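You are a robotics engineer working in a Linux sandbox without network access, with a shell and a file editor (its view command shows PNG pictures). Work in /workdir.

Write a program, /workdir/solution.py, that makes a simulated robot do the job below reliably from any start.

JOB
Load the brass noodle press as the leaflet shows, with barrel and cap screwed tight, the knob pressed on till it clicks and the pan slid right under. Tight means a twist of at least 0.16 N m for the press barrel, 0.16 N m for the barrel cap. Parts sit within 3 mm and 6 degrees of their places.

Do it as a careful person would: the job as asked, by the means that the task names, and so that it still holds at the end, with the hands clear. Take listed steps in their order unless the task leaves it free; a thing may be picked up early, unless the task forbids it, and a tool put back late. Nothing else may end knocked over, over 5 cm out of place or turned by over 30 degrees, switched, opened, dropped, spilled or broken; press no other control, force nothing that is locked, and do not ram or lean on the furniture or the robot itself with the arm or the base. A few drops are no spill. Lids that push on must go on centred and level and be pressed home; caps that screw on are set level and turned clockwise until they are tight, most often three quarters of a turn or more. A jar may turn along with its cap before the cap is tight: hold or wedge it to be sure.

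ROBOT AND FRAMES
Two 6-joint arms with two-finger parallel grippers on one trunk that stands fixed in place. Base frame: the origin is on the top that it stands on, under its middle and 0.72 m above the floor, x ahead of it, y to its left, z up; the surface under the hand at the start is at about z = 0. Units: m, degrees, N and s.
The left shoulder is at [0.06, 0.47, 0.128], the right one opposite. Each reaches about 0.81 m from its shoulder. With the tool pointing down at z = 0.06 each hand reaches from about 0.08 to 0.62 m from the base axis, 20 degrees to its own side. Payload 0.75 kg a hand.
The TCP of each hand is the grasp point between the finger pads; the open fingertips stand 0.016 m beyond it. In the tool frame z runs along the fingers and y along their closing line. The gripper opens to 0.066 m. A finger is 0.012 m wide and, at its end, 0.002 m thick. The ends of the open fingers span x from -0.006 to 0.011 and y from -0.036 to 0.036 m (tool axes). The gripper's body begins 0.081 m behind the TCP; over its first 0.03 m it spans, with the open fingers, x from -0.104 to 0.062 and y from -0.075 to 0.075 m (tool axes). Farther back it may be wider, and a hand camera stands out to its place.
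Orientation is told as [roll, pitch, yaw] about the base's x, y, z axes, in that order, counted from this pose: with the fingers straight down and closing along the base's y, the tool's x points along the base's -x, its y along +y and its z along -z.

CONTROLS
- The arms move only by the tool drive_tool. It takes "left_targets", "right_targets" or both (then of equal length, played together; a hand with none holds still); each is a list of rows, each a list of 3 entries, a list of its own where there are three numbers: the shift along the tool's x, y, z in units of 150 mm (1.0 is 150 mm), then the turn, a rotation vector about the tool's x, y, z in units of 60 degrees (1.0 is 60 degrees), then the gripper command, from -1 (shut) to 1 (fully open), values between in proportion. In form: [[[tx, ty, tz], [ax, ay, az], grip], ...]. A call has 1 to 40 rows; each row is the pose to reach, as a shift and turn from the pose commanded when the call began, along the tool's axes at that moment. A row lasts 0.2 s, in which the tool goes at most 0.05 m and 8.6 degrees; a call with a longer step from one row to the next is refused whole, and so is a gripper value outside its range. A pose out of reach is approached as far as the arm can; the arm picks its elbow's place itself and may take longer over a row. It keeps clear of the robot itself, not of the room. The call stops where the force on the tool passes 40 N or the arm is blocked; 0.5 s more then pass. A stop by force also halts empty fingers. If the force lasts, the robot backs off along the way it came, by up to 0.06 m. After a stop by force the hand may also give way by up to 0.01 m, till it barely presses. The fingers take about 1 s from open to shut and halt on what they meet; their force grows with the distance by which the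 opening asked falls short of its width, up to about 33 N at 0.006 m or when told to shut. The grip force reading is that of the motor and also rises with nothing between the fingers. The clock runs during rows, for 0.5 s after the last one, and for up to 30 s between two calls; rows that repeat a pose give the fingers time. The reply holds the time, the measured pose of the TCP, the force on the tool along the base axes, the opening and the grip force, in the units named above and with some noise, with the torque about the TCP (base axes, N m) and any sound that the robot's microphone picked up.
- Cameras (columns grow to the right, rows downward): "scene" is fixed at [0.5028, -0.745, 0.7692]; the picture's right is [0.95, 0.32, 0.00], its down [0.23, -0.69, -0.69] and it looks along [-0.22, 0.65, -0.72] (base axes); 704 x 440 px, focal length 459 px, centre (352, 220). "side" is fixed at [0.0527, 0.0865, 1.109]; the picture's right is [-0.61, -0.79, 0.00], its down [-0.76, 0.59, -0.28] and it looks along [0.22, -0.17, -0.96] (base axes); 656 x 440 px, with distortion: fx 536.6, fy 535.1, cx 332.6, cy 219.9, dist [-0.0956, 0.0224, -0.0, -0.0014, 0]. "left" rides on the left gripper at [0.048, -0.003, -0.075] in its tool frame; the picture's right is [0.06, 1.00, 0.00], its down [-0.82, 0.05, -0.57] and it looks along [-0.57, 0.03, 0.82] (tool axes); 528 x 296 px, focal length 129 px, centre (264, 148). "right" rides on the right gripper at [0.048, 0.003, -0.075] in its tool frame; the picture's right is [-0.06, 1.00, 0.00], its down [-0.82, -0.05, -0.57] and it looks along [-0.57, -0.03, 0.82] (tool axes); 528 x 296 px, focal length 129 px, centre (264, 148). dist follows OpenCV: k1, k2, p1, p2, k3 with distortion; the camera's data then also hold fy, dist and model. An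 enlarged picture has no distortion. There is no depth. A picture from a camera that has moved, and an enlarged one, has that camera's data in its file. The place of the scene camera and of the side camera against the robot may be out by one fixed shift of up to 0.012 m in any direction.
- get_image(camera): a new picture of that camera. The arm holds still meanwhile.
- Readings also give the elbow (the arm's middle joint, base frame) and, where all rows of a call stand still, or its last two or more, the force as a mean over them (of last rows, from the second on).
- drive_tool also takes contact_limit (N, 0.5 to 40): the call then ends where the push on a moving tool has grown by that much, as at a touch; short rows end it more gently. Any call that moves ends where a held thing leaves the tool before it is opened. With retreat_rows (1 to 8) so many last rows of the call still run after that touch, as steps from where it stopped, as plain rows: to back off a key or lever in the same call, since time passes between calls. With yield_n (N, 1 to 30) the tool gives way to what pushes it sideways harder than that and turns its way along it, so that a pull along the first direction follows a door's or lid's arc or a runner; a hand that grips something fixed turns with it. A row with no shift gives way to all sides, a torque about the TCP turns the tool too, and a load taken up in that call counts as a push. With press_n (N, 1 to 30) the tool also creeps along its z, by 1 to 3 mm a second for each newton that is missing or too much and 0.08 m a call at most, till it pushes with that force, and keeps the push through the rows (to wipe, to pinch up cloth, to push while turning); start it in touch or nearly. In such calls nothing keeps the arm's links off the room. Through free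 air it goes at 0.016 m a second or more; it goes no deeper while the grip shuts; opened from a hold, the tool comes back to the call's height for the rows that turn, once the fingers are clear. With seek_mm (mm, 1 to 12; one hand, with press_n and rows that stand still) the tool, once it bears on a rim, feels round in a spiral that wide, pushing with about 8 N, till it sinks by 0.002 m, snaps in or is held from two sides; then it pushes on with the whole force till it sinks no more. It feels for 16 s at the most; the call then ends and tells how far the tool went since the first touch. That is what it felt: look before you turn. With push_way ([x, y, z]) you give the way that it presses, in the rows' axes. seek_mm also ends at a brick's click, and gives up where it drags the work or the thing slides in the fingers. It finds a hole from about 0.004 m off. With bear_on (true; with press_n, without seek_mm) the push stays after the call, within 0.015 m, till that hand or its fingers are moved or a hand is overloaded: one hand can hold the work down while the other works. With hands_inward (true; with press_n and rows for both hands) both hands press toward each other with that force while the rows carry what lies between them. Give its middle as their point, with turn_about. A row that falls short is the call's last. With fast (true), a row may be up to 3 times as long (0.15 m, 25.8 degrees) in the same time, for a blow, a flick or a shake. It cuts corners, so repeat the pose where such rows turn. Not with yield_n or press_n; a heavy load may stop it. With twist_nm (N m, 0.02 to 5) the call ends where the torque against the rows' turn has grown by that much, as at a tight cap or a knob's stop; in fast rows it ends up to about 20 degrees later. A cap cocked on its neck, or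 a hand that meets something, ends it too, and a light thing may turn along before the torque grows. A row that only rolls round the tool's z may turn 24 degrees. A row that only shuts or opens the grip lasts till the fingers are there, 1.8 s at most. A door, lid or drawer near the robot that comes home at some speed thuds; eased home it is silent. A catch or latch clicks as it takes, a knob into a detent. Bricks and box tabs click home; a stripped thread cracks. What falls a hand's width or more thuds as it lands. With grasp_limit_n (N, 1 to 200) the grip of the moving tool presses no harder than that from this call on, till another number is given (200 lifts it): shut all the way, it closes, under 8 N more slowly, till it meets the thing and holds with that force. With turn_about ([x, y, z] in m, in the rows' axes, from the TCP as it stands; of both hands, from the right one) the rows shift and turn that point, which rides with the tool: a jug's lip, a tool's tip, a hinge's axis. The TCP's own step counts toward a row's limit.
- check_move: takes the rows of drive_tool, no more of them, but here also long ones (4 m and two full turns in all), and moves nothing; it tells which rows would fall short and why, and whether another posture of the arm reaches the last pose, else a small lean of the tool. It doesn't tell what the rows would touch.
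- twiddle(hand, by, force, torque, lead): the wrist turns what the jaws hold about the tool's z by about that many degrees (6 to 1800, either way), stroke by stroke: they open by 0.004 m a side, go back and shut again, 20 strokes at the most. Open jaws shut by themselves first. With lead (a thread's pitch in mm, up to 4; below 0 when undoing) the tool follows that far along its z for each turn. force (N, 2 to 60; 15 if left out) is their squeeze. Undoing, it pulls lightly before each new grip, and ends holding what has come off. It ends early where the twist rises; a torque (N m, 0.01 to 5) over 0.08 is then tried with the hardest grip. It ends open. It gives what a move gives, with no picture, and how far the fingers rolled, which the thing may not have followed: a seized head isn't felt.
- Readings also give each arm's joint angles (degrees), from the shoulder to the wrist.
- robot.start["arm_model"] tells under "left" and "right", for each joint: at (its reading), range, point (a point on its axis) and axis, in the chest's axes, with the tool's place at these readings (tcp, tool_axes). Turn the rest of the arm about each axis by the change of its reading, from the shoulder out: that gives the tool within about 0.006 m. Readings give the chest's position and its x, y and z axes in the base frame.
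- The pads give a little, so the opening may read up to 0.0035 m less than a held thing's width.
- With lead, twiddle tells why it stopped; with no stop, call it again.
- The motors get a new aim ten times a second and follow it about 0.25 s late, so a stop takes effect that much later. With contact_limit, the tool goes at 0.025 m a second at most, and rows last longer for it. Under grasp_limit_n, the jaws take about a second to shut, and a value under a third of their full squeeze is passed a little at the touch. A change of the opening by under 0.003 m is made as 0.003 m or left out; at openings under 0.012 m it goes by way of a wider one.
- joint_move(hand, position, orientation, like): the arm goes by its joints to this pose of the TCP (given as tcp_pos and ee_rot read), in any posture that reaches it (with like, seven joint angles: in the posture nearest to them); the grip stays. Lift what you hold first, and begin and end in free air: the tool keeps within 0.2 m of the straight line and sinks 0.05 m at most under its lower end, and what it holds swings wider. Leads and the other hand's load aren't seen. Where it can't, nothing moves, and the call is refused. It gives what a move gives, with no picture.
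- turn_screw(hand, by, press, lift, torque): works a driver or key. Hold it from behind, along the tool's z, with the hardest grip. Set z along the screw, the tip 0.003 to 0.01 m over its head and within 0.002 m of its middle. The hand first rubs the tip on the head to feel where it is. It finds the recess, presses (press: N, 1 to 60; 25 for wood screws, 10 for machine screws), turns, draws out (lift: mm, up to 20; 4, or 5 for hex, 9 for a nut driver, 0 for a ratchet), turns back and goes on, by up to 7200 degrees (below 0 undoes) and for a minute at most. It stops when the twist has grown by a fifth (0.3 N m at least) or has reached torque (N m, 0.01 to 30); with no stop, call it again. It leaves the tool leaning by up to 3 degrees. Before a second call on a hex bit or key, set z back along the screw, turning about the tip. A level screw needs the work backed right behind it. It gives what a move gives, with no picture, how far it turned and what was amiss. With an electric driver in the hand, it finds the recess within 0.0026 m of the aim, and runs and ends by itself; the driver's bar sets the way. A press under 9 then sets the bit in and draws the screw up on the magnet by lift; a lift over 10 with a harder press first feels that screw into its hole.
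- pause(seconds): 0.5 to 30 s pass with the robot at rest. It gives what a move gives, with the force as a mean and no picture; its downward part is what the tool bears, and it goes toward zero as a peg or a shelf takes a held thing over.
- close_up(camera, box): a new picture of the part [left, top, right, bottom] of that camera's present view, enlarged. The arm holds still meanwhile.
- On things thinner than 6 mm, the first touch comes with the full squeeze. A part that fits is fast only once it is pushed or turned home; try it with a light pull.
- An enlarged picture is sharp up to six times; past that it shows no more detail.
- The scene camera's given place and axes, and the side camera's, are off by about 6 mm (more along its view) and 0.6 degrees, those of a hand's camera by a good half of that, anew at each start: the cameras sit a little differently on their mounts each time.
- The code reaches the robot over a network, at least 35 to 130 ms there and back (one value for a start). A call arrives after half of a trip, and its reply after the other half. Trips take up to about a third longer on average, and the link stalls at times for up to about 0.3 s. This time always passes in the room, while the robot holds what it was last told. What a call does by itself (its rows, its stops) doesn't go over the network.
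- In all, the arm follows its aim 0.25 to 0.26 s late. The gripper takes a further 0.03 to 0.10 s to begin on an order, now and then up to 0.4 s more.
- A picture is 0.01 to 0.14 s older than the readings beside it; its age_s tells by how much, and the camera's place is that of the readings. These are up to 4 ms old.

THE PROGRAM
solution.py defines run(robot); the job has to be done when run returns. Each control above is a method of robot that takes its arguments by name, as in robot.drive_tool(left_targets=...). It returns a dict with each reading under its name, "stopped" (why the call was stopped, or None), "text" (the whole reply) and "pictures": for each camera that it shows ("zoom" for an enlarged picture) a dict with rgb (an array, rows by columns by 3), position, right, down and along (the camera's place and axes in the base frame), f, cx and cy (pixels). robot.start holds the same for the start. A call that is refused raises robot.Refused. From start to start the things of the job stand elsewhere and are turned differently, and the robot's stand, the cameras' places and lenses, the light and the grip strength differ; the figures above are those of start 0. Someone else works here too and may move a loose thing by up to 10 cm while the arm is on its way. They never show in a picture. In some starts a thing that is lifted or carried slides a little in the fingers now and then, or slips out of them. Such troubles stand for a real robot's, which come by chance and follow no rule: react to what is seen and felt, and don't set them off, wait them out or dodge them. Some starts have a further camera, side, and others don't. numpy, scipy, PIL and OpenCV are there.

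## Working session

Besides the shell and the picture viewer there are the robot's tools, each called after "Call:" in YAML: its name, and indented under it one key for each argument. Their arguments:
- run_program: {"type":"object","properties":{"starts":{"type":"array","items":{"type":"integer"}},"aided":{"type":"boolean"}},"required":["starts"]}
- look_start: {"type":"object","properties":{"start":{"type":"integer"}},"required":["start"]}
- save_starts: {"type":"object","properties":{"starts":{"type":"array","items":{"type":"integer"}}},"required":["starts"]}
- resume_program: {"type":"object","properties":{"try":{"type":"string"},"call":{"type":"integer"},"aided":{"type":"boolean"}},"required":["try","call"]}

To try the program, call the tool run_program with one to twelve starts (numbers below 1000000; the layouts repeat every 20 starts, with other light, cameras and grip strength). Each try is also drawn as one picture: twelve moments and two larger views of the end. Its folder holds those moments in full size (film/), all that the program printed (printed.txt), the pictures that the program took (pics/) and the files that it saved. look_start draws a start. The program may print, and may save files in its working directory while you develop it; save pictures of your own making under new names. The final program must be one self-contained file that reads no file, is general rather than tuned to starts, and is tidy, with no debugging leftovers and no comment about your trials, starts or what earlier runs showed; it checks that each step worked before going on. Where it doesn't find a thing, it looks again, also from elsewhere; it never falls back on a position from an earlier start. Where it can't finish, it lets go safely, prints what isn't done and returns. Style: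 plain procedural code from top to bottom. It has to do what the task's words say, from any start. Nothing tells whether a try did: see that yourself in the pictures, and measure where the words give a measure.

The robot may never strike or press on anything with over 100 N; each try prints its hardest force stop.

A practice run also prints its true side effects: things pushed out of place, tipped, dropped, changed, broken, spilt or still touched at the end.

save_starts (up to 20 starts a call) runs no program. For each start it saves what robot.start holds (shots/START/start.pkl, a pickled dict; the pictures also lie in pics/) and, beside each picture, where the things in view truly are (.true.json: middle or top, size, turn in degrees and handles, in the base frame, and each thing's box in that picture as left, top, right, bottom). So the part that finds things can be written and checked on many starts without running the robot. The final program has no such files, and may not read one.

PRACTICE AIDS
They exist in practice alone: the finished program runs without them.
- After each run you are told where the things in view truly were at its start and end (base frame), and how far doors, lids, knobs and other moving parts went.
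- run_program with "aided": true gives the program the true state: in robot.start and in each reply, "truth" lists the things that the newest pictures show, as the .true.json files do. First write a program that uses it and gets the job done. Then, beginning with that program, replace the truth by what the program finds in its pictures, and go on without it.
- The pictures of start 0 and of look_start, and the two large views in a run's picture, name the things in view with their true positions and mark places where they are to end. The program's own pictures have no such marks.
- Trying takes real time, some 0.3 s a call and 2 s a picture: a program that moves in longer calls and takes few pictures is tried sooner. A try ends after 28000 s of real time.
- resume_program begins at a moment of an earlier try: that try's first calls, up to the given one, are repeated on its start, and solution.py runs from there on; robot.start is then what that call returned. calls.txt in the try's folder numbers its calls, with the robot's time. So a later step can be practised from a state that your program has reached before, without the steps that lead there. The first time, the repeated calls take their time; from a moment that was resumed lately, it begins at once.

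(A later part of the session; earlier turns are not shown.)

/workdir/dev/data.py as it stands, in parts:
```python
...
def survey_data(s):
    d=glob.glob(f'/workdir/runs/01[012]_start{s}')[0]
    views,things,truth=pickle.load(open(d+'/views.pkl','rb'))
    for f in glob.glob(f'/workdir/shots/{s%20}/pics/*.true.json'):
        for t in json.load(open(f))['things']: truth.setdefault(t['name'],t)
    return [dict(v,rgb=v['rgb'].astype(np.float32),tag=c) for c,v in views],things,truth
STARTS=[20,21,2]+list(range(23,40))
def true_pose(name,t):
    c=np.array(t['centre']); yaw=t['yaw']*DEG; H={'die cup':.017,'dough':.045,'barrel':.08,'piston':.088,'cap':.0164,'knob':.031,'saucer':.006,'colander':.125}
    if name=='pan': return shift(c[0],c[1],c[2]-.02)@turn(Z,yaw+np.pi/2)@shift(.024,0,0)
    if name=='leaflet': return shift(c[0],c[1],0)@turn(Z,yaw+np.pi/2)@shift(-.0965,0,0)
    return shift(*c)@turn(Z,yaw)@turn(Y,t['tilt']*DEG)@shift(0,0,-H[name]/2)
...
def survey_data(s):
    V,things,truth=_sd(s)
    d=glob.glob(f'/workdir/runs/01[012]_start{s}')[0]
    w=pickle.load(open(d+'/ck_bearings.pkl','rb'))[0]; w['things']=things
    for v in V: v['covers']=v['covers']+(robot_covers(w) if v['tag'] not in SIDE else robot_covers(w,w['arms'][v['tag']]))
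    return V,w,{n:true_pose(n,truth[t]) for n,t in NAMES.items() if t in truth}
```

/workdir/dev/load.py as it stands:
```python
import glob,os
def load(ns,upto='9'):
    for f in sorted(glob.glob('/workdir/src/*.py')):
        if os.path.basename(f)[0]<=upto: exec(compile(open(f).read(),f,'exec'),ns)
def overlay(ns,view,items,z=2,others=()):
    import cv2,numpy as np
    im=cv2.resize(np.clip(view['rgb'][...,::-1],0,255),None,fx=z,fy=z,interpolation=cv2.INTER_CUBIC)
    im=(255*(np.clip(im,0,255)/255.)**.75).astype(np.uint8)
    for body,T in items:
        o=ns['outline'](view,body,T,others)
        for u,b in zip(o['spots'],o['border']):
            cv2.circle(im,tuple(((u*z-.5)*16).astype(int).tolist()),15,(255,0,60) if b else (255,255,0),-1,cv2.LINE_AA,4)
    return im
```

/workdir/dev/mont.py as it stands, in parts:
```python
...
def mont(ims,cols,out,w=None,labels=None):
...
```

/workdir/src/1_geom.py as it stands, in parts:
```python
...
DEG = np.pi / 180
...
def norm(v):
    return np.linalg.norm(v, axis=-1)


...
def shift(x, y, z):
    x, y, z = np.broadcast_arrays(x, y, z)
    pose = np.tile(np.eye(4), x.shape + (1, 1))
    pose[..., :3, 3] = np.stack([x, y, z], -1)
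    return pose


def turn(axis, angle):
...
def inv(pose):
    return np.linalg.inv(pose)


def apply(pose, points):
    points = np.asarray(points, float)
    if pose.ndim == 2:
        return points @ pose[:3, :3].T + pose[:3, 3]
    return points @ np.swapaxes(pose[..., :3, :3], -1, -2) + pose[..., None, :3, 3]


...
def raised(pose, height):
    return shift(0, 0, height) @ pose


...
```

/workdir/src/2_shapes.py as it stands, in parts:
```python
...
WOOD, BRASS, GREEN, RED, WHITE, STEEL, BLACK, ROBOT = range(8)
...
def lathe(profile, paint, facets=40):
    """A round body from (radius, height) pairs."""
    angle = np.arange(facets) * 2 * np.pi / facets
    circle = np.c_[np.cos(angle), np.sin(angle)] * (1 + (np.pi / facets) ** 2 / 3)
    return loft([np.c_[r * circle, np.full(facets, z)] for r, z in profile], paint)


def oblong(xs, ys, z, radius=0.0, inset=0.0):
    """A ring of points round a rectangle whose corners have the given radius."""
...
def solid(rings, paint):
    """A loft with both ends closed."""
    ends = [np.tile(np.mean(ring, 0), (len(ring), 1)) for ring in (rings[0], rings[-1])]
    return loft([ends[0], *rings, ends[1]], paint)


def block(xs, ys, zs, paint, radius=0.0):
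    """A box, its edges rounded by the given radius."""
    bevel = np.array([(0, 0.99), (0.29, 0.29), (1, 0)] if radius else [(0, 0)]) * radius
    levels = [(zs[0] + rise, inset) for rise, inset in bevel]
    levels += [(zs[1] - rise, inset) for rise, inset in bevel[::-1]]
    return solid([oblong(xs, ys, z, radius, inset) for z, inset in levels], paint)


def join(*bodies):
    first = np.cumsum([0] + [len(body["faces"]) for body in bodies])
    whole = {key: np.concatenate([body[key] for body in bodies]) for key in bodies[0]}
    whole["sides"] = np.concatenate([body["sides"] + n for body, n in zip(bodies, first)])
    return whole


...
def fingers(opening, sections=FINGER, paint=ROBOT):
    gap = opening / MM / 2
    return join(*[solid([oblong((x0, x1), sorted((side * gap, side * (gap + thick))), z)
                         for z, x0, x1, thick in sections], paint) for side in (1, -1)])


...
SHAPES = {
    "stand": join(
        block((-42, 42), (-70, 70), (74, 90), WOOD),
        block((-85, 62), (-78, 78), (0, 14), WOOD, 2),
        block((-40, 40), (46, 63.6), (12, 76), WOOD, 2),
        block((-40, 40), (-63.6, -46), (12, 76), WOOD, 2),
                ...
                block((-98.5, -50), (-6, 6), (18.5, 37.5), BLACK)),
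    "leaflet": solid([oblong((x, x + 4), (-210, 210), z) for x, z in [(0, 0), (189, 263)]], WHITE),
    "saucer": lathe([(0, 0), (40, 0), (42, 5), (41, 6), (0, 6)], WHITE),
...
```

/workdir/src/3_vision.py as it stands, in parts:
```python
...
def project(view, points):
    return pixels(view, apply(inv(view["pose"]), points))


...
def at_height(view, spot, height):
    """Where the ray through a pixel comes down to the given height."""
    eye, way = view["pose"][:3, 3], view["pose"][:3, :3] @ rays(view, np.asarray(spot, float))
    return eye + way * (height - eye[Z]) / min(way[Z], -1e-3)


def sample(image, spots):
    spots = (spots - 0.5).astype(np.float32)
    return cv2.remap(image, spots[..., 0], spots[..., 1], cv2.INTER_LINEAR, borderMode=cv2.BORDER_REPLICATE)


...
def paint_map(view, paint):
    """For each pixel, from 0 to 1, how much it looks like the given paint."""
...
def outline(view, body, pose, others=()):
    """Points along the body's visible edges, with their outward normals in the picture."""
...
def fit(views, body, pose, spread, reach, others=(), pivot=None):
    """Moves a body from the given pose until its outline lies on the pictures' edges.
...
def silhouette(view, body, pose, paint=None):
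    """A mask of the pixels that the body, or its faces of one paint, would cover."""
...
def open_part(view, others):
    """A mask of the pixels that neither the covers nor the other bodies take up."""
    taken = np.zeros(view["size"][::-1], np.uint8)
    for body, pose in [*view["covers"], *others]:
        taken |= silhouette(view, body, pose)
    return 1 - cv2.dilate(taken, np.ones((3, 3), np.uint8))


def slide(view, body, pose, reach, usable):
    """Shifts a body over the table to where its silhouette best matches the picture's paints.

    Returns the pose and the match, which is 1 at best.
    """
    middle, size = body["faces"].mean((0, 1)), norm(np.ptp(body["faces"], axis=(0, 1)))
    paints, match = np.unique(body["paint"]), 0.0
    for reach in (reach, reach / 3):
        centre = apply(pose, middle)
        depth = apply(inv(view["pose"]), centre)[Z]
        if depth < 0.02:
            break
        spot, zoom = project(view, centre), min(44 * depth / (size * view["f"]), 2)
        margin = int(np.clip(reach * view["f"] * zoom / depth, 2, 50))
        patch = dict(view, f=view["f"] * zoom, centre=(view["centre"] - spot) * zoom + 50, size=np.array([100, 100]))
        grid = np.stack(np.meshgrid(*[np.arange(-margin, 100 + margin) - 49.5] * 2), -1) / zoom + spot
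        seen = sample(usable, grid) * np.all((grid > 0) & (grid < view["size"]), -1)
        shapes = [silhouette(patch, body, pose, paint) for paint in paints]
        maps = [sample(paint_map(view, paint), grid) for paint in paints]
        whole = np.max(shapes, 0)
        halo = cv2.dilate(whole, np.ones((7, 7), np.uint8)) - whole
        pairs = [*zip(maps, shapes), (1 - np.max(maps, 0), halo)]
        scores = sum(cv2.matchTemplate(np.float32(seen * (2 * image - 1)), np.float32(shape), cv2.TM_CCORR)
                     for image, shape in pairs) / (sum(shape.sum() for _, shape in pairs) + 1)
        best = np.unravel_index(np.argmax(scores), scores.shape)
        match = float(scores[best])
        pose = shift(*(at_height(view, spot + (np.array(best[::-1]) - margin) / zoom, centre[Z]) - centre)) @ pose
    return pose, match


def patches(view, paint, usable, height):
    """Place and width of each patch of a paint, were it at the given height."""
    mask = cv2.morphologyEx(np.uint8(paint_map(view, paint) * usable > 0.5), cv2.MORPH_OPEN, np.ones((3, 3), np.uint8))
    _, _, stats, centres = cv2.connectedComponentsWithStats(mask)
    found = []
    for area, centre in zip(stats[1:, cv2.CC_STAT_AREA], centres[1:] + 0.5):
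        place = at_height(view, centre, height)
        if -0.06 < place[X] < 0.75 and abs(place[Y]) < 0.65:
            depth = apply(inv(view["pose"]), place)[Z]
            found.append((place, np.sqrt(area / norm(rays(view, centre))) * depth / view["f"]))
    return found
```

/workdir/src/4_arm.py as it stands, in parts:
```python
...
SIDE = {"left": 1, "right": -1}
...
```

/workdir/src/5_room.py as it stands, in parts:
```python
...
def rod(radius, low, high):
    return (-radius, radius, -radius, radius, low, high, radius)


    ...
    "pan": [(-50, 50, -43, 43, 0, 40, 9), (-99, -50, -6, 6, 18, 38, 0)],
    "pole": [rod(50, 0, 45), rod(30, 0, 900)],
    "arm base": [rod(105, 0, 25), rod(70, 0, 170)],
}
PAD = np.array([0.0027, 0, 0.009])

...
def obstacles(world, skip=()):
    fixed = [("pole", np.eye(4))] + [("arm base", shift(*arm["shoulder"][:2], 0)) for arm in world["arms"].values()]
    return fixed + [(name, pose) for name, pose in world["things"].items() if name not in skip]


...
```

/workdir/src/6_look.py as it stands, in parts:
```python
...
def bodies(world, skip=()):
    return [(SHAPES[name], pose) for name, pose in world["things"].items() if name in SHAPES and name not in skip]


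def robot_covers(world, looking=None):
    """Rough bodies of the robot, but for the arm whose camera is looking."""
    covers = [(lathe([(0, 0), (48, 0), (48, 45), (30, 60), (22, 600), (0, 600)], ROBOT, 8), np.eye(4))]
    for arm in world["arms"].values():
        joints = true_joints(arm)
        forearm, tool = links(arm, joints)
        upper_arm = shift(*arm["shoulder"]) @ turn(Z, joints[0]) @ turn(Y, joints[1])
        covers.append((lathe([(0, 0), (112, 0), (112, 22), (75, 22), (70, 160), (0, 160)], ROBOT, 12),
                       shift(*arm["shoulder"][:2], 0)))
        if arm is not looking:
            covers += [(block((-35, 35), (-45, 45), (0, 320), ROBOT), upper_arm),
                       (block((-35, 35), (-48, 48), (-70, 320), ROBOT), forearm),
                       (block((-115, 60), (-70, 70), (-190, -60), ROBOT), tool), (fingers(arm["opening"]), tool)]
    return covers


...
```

```bash
cd /workdir && python3 - <<'EOF'
s=open('src/2_shapes.py').read()
s=s.replace('''solid([oblong((x, x + 4), (-210, 210), z) for x, z in [(0, 0), (189, 263)]], WHITE),''','''block((0, 3), (-210, 210), (0, 305), WHITE),''')
s+='''
# The leans (degrees) at which a thing can rest on the table, the likeliest first.
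LEANS = {"die cup": (0, 180, 90), "dough": (0, 90), "barrel": (94.6, 0, 180), "piston": (0, 100.5),
         "cap": (0, 180), "knob": (0, 180, 70), "pan": (0,), "leaflet": (30,), "saucer": (0,), "colander": (0,)}


def middle_of(name):
    points = SHAPES[name]["faces"].reshape(-1, 3)
    return np.array([0, 0, points[:, Z].max() / 2])


def at_rest(name, place, lean, heading=0.0):
    """The pose of a thing resting on the table with its middle over a place."""
    pose = shift(*place[:2], 0) @ turn(Z, heading) @ turn(Y, lean * DEG) @ shift(*-middle_of(name))
    return raised(pose, -apply(pose, SHAPES[name]["faces"])[..., Z].min())


def headings_of(name, lean):
    """The headings worth trying for a thing at that lean."""
    if name == "leaflet":
        return np.array([-12, 0, 12]) * DEG
    return np.arange(0, 360, 30 if lean % 180 or name == "pan" else 360) * DEG
'''
open('src/2_shapes.py','w').write(s)
s=open('src/5_room.py').read()
s=s.replace('''    "pole": [rod(50, 0, 45), rod(30, 0, 900)],
''','''    "leaflet": [(0, 120, -210, 210, 0, 306, 0)],
    "saucer": [rod(43, 0, 6)],
    "colander": [rod(85, 0, 45), rod(105, 0, 80), rod(122, 80, 125), rod(150, 115, 127)],
    "pole": [rod(22, 0, 900)],
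    "pole foot": [rod(47, 0, 45), rod(33, 0, 85)],
''')
s=s.replace('''    fixed = [("pole", np.eye(4))] + [("arm base", shift(*arm["shoulder"][:2], 0)) for arm in world["arms"].values()]
''','''    fixed = [("pole", POLE), ("pole foot", np.eye(4))]
    fixed += [("arm base", shift(*arm["shoulder"][:2], 0)) for arm in world["arms"].values()]
''')
s=s.replace('PAD = np','POLE = shift(0, 0, 0.04) @ turn(Y, -15 * DEG)\nPAD = np')
open('src/5_room.py','w').write(s)
s=open('src/6_look.py').read()
s=s.replace('''    covers = [(lathe([(0, 0), (48, 0), (48, 45), (30, 60), (22, 600), (0, 600)], ROBOT, 8), np.eye(4))]
''','''    covers = [(post(48, 0, 45), np.eye(4)), (post(24, 0, 620), POLE),
              (block((-150, -90), (-70, 70), (660, 750), ROBOT), np.eye(4))]
''')
s=s.replace('''        covers.append((lathe([(0, 0), (112, 0), (112, 22), (75, 22), (70, 160), (0, 160)], ROBOT, 12),
                       shift(*arm["shoulder"][:2], 0)))
''','''        covers += [(post(*size), shift(*arm["shoulder"][:2], 0)) for size in [(112, 0, 22), (72, 0, 160)]]
''')
s=s.replace('''            covers += [(block((-35, 35), (-45, 45), (0, 320), ROBOT), upper_arm),
                       (block((-35, 35), (-48, 48), (-70, 320), ROBOT), forearm),
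                       (block((-115, 60), (-70, 70), (-190, -60), ROBOT), tool), (fingers(arm["opening"]), tool)]
''','''            covers += [(post(42, 0, 320), upper_arm), (post(52, -70, 110), forearm), (post(32, 110, 320), forearm),
                       (post(58, -210, -65), tool), (block((-115, 0), (-30, 30), (-155, -90), ROBOT), tool),
                       (fingers(arm["opening"]), tool)]
''')
s=s.replace('''def robot_covers(''','''def post(radius, low, high):
    return lathe([(0, low), (radius, low), (radius, high), (0, high)], ROBOT, 10)


def robot_covers(''')
open('src/6_look.py','w').write(s)
s=open('src/3_vision.py').read()
old=s[s.index('def slide('):s.index('def patches(')]
new='''def paint_match(view, body, pose, reach, usable):
    """Compares the body's silhouette with the picture's paints, for each shift within reach.

    Returns the matches (1 at best), the pixel to which each takes the body's
    middle, and the share of the silhouette that is in plain view.
    """
    centre, size = apply(pose, body["faces"].mean((0, 1))), norm(np.ptp(body["faces"], axis=(0, 1)))
    depth = max(apply(inv(view["pose"]), centre)[Z], 0.02)
    spot, zoom = project(view, centre), min(44 * depth / (size * view["f"]), 2)
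    margin = int(np.clip(reach * view["f"] * zoom / depth, 1, 50))
    patch = dict(view, f=view["f"] * zoom, centre=(view["centre"] - spot) * zoom + 50, size=np.array([100, 100]))
    grid = np.stack(np.meshgrid(*[np.arange(-margin, 100 + margin) - 49.5] * 2), -1) / zoom + spot
    seen = sample(usable, grid) * np.all((grid > 0) & (grid < view["size"]), -1)
    if not seen.any():
        return np.zeros((1, 1)), spot[None, None], 0.0
    paints = np.unique(body["paint"])
    shapes = [silhouette(patch, body, pose, paint) for paint in paints]
    maps = [sample(paint_map(view, paint), grid) for paint in paints]
    whole = np.max(shapes, 0)
    halo = cv2.dilate(whole, np.ones((7, 7), np.uint8)) - whole
    pairs = [*zip(maps, shapes), (1 - np.max(maps, 0), halo)]
    matches = sum(cv2.matchTemplate(np.float32(seen * (2 * image - 1)), np.float32(shape), cv2.TM_CCORR)
                  for image, shape in pairs) / (sum(shape.sum() for _, shape in pairs) + 1)
    share = np.sum(seen[margin:-margin, margin:-margin] * whole) / (whole.sum() + 1)
    return matches, grid[50:-49, 50:-49] - 0.5 / zoom, share


def slide(view, body, pose, reach, usable):
    """Shifts a body over the table to its best match with the picture's paints."""
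    for step in (reach, reach / 3):
        matches, spots, _ = paint_match(view, body, pose, step, usable)
        best, centre = np.unravel_index(np.argmax(matches), matches.shape), apply(pose, body["faces"].mean((0, 1)))
        if matches[best] > 0:
            pose = shift(*(at_height(view, spots[best], centre[Z]) - centre)) @ pose
    return pose, float(matches[best])


'''
s=s.replace(old,new)
open('src/3_vision.py','w').write(s)
EOF
cat > src/7_find.py <<'EOF'


# ---------------------------------------------------------------- finding things

ON_TABLE = np.array([0.01, 0.01, 0.0005, 0.003, 0.003, 0.3])


def guesses(views, masks, name):
    """Places where patches of a thing's paint may be that thing, each with the views that show it best."""
    body = SHAPES[name]
    size, groups = norm(np.ptp(body["faces"], axis=(0, 1))), []
    height = 0.005 if name == "piston" else apply(at_rest(name, (0, 0), LEANS[name][0]), middle_of(name))[Z]
    found = [(view["f"] / norm(place - view["pose"][:3, 3]), k, place) for k, view in enumerate(views)
             for place, width in patches(view, body["paint"][0], masks[k], height) if 0.18 < width / size < 0.9]
    for _, k, place in sorted(found, key=lambda entry: -entry[0]):
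        near = [group for group in groups if norm(group[0][1] - place) < 0.3 * size]
        if near:
            near[0].append((k, place))
        else:
            groups.append([(k, place)])
    return [entry for group in groups for entry in group[:3]]


def search(world, views, name, leans=None):
    """The pose of a thing on the table that the views bear out best, with its merit (1 at best)."""
    body, others = SHAPES[name], bodies(world, [name, "saucer"])
    masks = [open_part(view, bodies(world, [name] if name in ("piston", "pan") else [name, "saucer"])) for view in views]
    size, tries = norm(np.ptp(body["faces"], axis=(0, 1))), []
    for k, place in guesses(views, masks, name):
        for lean in leans or LEANS[name]:
            slid = [slide(views[k], body, at_rest(name, place, lean, heading), 0.3 * size, masks[k])
                    for heading in headings_of(name, lean)]
            tries += sorted(slid, key=lambda entry: -entry[1])[:3]
    best, done = dict(merit=0.0), []
    for pose, match in sorted(tries, key=lambda entry: -entry[1]):
        if match < 0.15 or len(done) >= 8:
            break
        if not any(np.abs(inv(other) @ pose - np.eye(4))[:3] .dot([1, 1, 1, 8 / size]).max() < 0.5 for other in done):
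            done.append(pose)
            showing = [k for k, view in enumerate(views) if paint_match(view, body, pose, 0, masks[k])[2] > 0.3]
            found = fit([views[k] for k in showing], body, pose, ON_TABLE, 0.1 * size, others) if showing else None
            if found:
                matches = [paint_match(views[k], body, found["pose"], 0.003, masks[k]) for k in showing]
                found["match"] = sum(m.max() for m, _, _ in matches) / (sum(share for _, _, share in matches) + 0.2)
                found["merit"] = 0.5 * (found["match"] + found["score"])
                if found["merit"] > best["merit"]:
                    best = found
    return best
EOF
cat > dev/t7.py <<'EOF'
from data import *
ims=[];lab=[]
which=sys.argv[1]; starts=list(map(int,sys.argv[2:])) or STARTS
for s in starts:
    V,w,truth=survey_data(s); out=[]; t0=time.time()
    if which=='noside': V=[v for v in V if v['tag']!='side']
    if which=='hands': V=[v for v in V if v['tag'] in SIDE]
    for name in ('leaflet','colander','barrel','cap','die cup','knob','dough','saucer','pan','piston'):
        f=search(w,V,name,LEANS[name][:2 if name=='dough' else 1])
        if f['merit']==0: out.append(name[:4]+' NONE'); continue
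        T=f['pose']; e=a=0
        if name in truth:
            e=norm(apply(T,middle_of(name))-apply(truth[name],middle_of(name)))*1000
            a=np.arccos(np.clip(T[:3,2]@truth[name][:3,2] if name not in('pan','leaflet') else T[:3,1]@truth[name][:3,1],-1,1))/DEG
        bad=e>14 or a>8
        out.append('%s %.2f/%.2f'%(name[:4],f['match'],f['score'])+(' BAD %.0f %.0f'%(e,a) if bad else ''))
        if f['merit']>.3: w['things'][name]=T
        if bad:
            v=max(V,key=lambda v:len(outline(v,SHAPES[name],T)['spots'])); ims.append(overlay(globals(),v,[(SHAPES[name],T)])); lab.append(f'{s} {name}')
    print(s,' '.join(out),'%.0fs'%(time.time()-t0),flush=True)
if ims: mont(ims[:12],3,'dev/a.png',640,lab[:12])
EOF
python3 dev/t7.py all
```

```text
20 leaf 0.31/0.36 BAD 517 4 cola 0.24/0.63 barr 0.68/0.79 cap 0.78/0.91 die  0.37/0.78 knob 0.71/0.89 doug 0.76/0.95 sauc 0.69/0.90 pan 0.42/0.71 pist 0.38/0.84 20s
21 leaf 0.23/0.93 BAD 79 0 cola 0.38/0.65 barr 0.63/0.79 cap 0.78/0.92 die  0.34/0.74 knob 0.73/0.91 doug 0.77/0.92 sauc 0.68/0.69 pan 0.45/0.29 BAD 604 116 pist 0.31/0.82 20s
2 leaf 0.22/0.87 BAD 78 1 cola 0.44/0.33 BAD 238 0 barr 0.77/0.89 cap 0.80/0.93 die  0.47/0.80 knob 0.70/0.94 doug 0.76/0.92 sauc 0.64/0.67 pan 0.39/0.67 pist 0.32/0.88 20s
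23 leaf 0.32/0.96 BAD 76 0 cola 0.23/0.72 barr 0.83/0.91 cap 0.76/0.93 die  0.45/0.78 knob 0.63/0.95 doug 0.74/0.92 sauc 0.70/0.85 pan 0.47/0.67 pist 0.28/0.84 24s
24 leaf 0.20/0.93 BAD 80 0 cola 0.38/0.34 BAD 224 0 barr 0.78/0.86 cap 0.78/0.92 die  0.36/0.82 knob 0.71/0.94 doug 0.71/0.96 sauc 0.70/0.66 pan 0.58/0.72 pist 0.45/0.85 21s
25 leaf 0.23/0.87 BAD 77 0 cola 0.21/0.68 barr 0.60/0.82 cap 0.77/0.93 die  0.38/0.84 knob 0.68/0.94 doug 0.72/0.95 sauc 0.65/0.68 pan 0.32/0.63 pist 0.59/0.81 20s
26 leaf 0.20/0.90 BAD 88 0 cola 0.51/0.12 BAD 804 0 barr 0.71/0.85 cap 0.75/0.85 die  0.37/0.79 knob 0.67/0.92 doug 0.77/0.70 BAD 14 0 sauc 0.61/0.65 pan 0.38/0.70 pist 0.20/0.30 BAD 436 0 18s
27 leaf 0.14/0.93 BAD 82 0 cola 0.31/0.54 barr 0.66/0.86 cap 0.80/0.92 die  0.37/0.76 knob 0.71/0.95 doug 0.75/0.90 sauc 0.69/0.72 pan 0.64/0.58 BAD 444 23 pist 0.36/0.89 19s
28 leaf 0.44/0.32 BAD 712 8 cola 0.23/0.59 barr 0.72/0.87 cap 0.75/0.88 die  0.33/0.65 knob 0.65/0.79 doug 0.72/0.93 sauc 0.73/0.77 pan 0.35/0.40 BAD 18 58 pist 0.29/0.81 21s
29 leaf 0.12/0.90 BAD 84 1 cola 0.38/0.32 BAD 330 0 barr 0.74/0.85 cap 0.81/0.89 die  0.41/0.69 knob 0.66/0.87 doug 0.78/0.81 sauc 0.67/0.69 pan 0.50/0.71 pist 0.37/0.78 19s
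30 leaf 0.12/0.85 BAD 74 0 cola 0.26/0.68 barr 0.70/0.86 cap 0.72/0.84 die  0.34/0.50 knob 0.70/0.87 doug 0.81/0.70 BAD 6 90 sauc 0.68/0.64 pan 0.32/0.40 BAD 12 96 pist 0.33/0.68 16s
31 leaf 0.16/0.95 BAD 76 1 cola 0.39/0.60 BAD 17 0 barr 0.68/0.81 cap 0.77/0.90 die  0.39/0.68 knob 0.70/0.94 doug 0.78/0.94 sauc 0.68/0.64 pan 0.61/0.63 pist 0.02/0.85 18s
32 leaf 0.27/0.30 BAD 628 4 cola 0.32/0.34 BAD 122 0 barr 0.73/0.76 BAD 2 90 cap 0.78/0.92 die  0.37/0.70 knob 0.71/0.95 doug 0.70/0.92 sauc 0.62/0.72 pan 0.37/0.62 pist 0.42/0.88 22s
33 leaf 0.17/0.95 BAD 88 1 cola 0.50/0.41 barr 0.76/0.82 cap 0.80/0.88 die  0.42/0.68 knob 0.69/0.94 doug 0.72/0.83 sauc 0.71/0.62 pan 0.75/0.42 BAD 588 25 pist 0.12/0.80 19s
34 leaf 0.16/0.89 BAD 77 0 cola 0.30/0.58 barr 0.62/0.82 cap 0.78/0.94 die  0.33/0.72 knob 0.65/0.94 doug 0.77/0.96 sauc 0.69/0.71 pan 0.56/0.73 pist 0.37/0.93 19s
35 leaf 0.19/0.91 BAD 80 0 cola 0.23/0.68 barr 0.75/0.88 cap 0.82/0.95 die  0.42/0.78 knob 0.70/0.91 doug 0.75/0.93 sauc 0.69/0.66 pan 0.72/0.45 BAD 564 5 pist 0.38/0.90 17s
36 leaf 0.34/0.89 BAD 77 1 cola 0.10/0.65 barr 0.68/0.73 cap 0.76/0.81 die  0.44/0.58 knob 0.69/0.78 doug 0.75/0.83 sauc 0.66/0.60 pan 0.59/0.66 pist 0.36/0.73 24s
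37 leaf 0.25/0.98 BAD 77 1 cola 0.35/0.58 barr 0.70/0.84 cap 0.83/0.90 die  0.44/0.65 knob 0.68/0.92 doug 0.73/0.93 sauc 0.75/0.59 pan 0.46/0.65 pist 0.23/0.83 22s
38 leaf 0.18/0.90 BAD 75 0 cola 0.28/0.65 barr 0.75/0.85 cap 0.81/0.91 die  0.39/0.68 knob 0.71/0.93 doug 0.71/0.88 sauc 0.68/0.71 pan 0.38/0.69 pist 0.38/0.88 21s
39 leaf 0.29/0.80 BAD 81 0 cola 0.13/0.66 barr 0.61/0.82 cap 0.78/0.90 die  0.38/0.62 knob 0.66/0.82 doug 0.72/0.95 sauc 0.65/0.73 pan 0.56/0.43 pist 0.36/0.92 22s
```

View /workdir/dev/a.png

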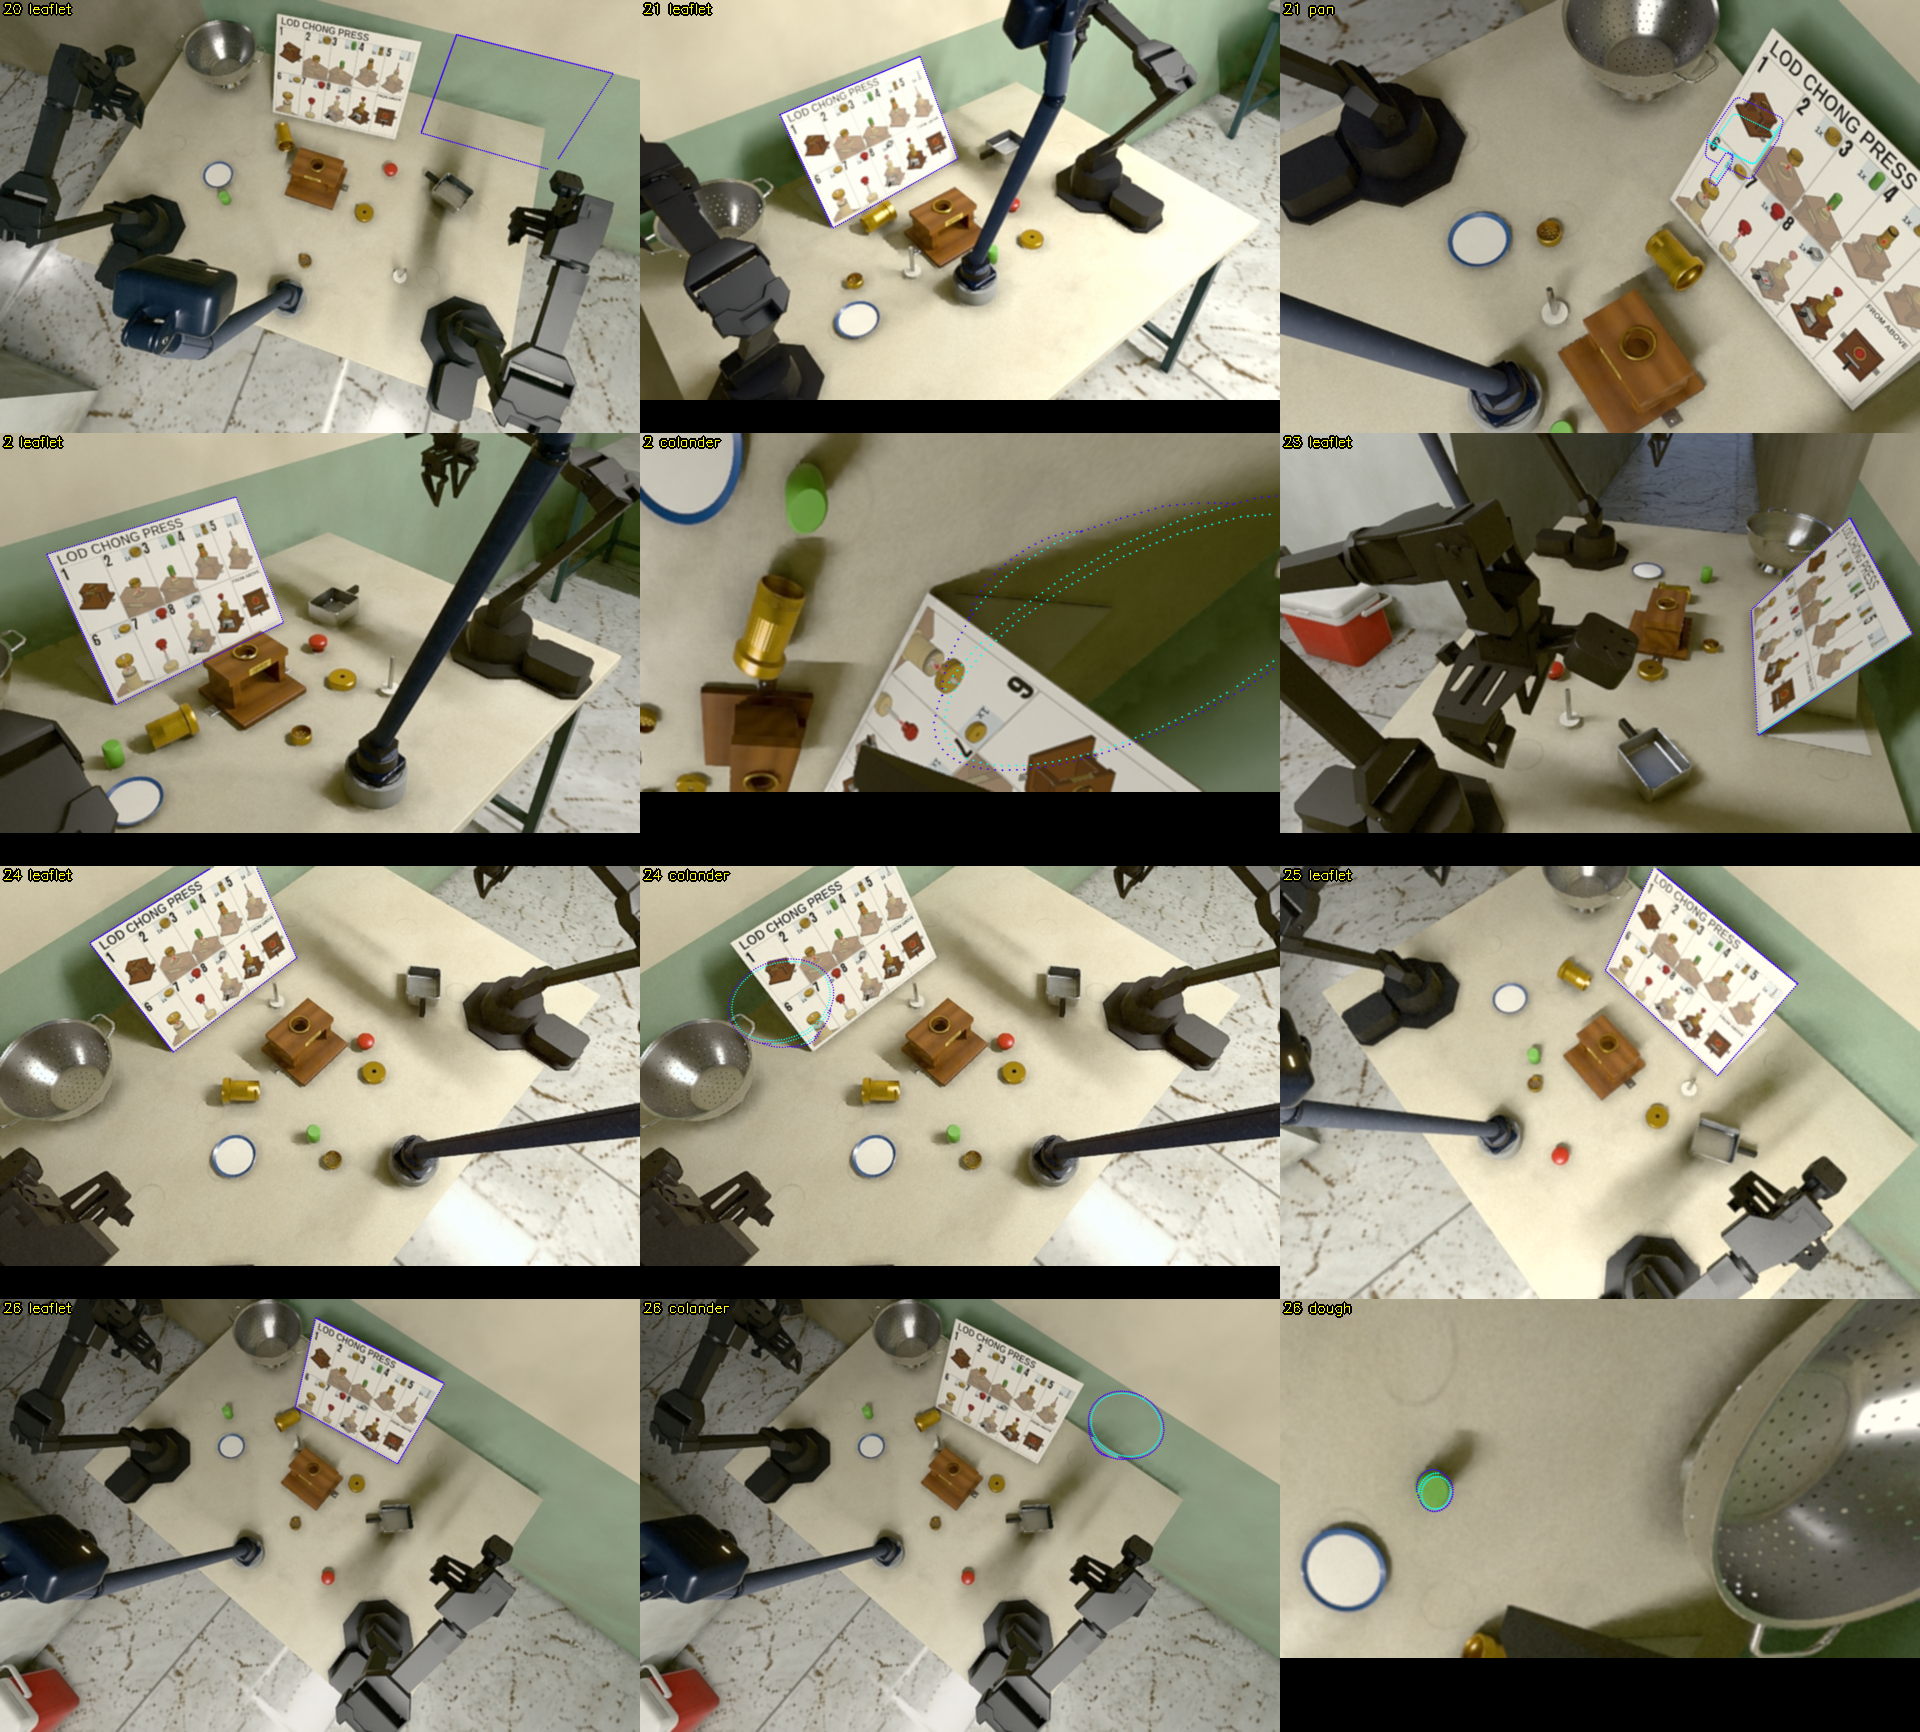

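```bash
cd /workdir && sed -i "s/return shift(c\[0\],c\[1\],0)@turn(Z,yaw+np.pi\/2)@shift(-.0965,0,0)/return shift(c[0],c[1],0)@turn(Z,yaw+np.pi\/2)@shift(-.0965,0,0)@turn(Y,30*DEG)/" dev/data.py && cat > dev/t8.py <<'EOF'
from data import *
ims=[]
for s,ids in ((28,(1,4,12)),(33,(1,4,11)),(30,(3,10)),):
  V,w,truth=survey_data(s)
  for v in [V[i] for i in ids]:
    ims.append(overlay(globals(),v,[]))
    for p in (WHITE,STEEL,BLACK): ims.append(cv2.cvtColor((paint_map(v,p)*255).astype(np.uint8),cv2.COLOR_GRAY2BGR))
mont(ims,4,'dev/b.png',400)
EOF
python3 dev/t8.py
```

```text
(no output)
```

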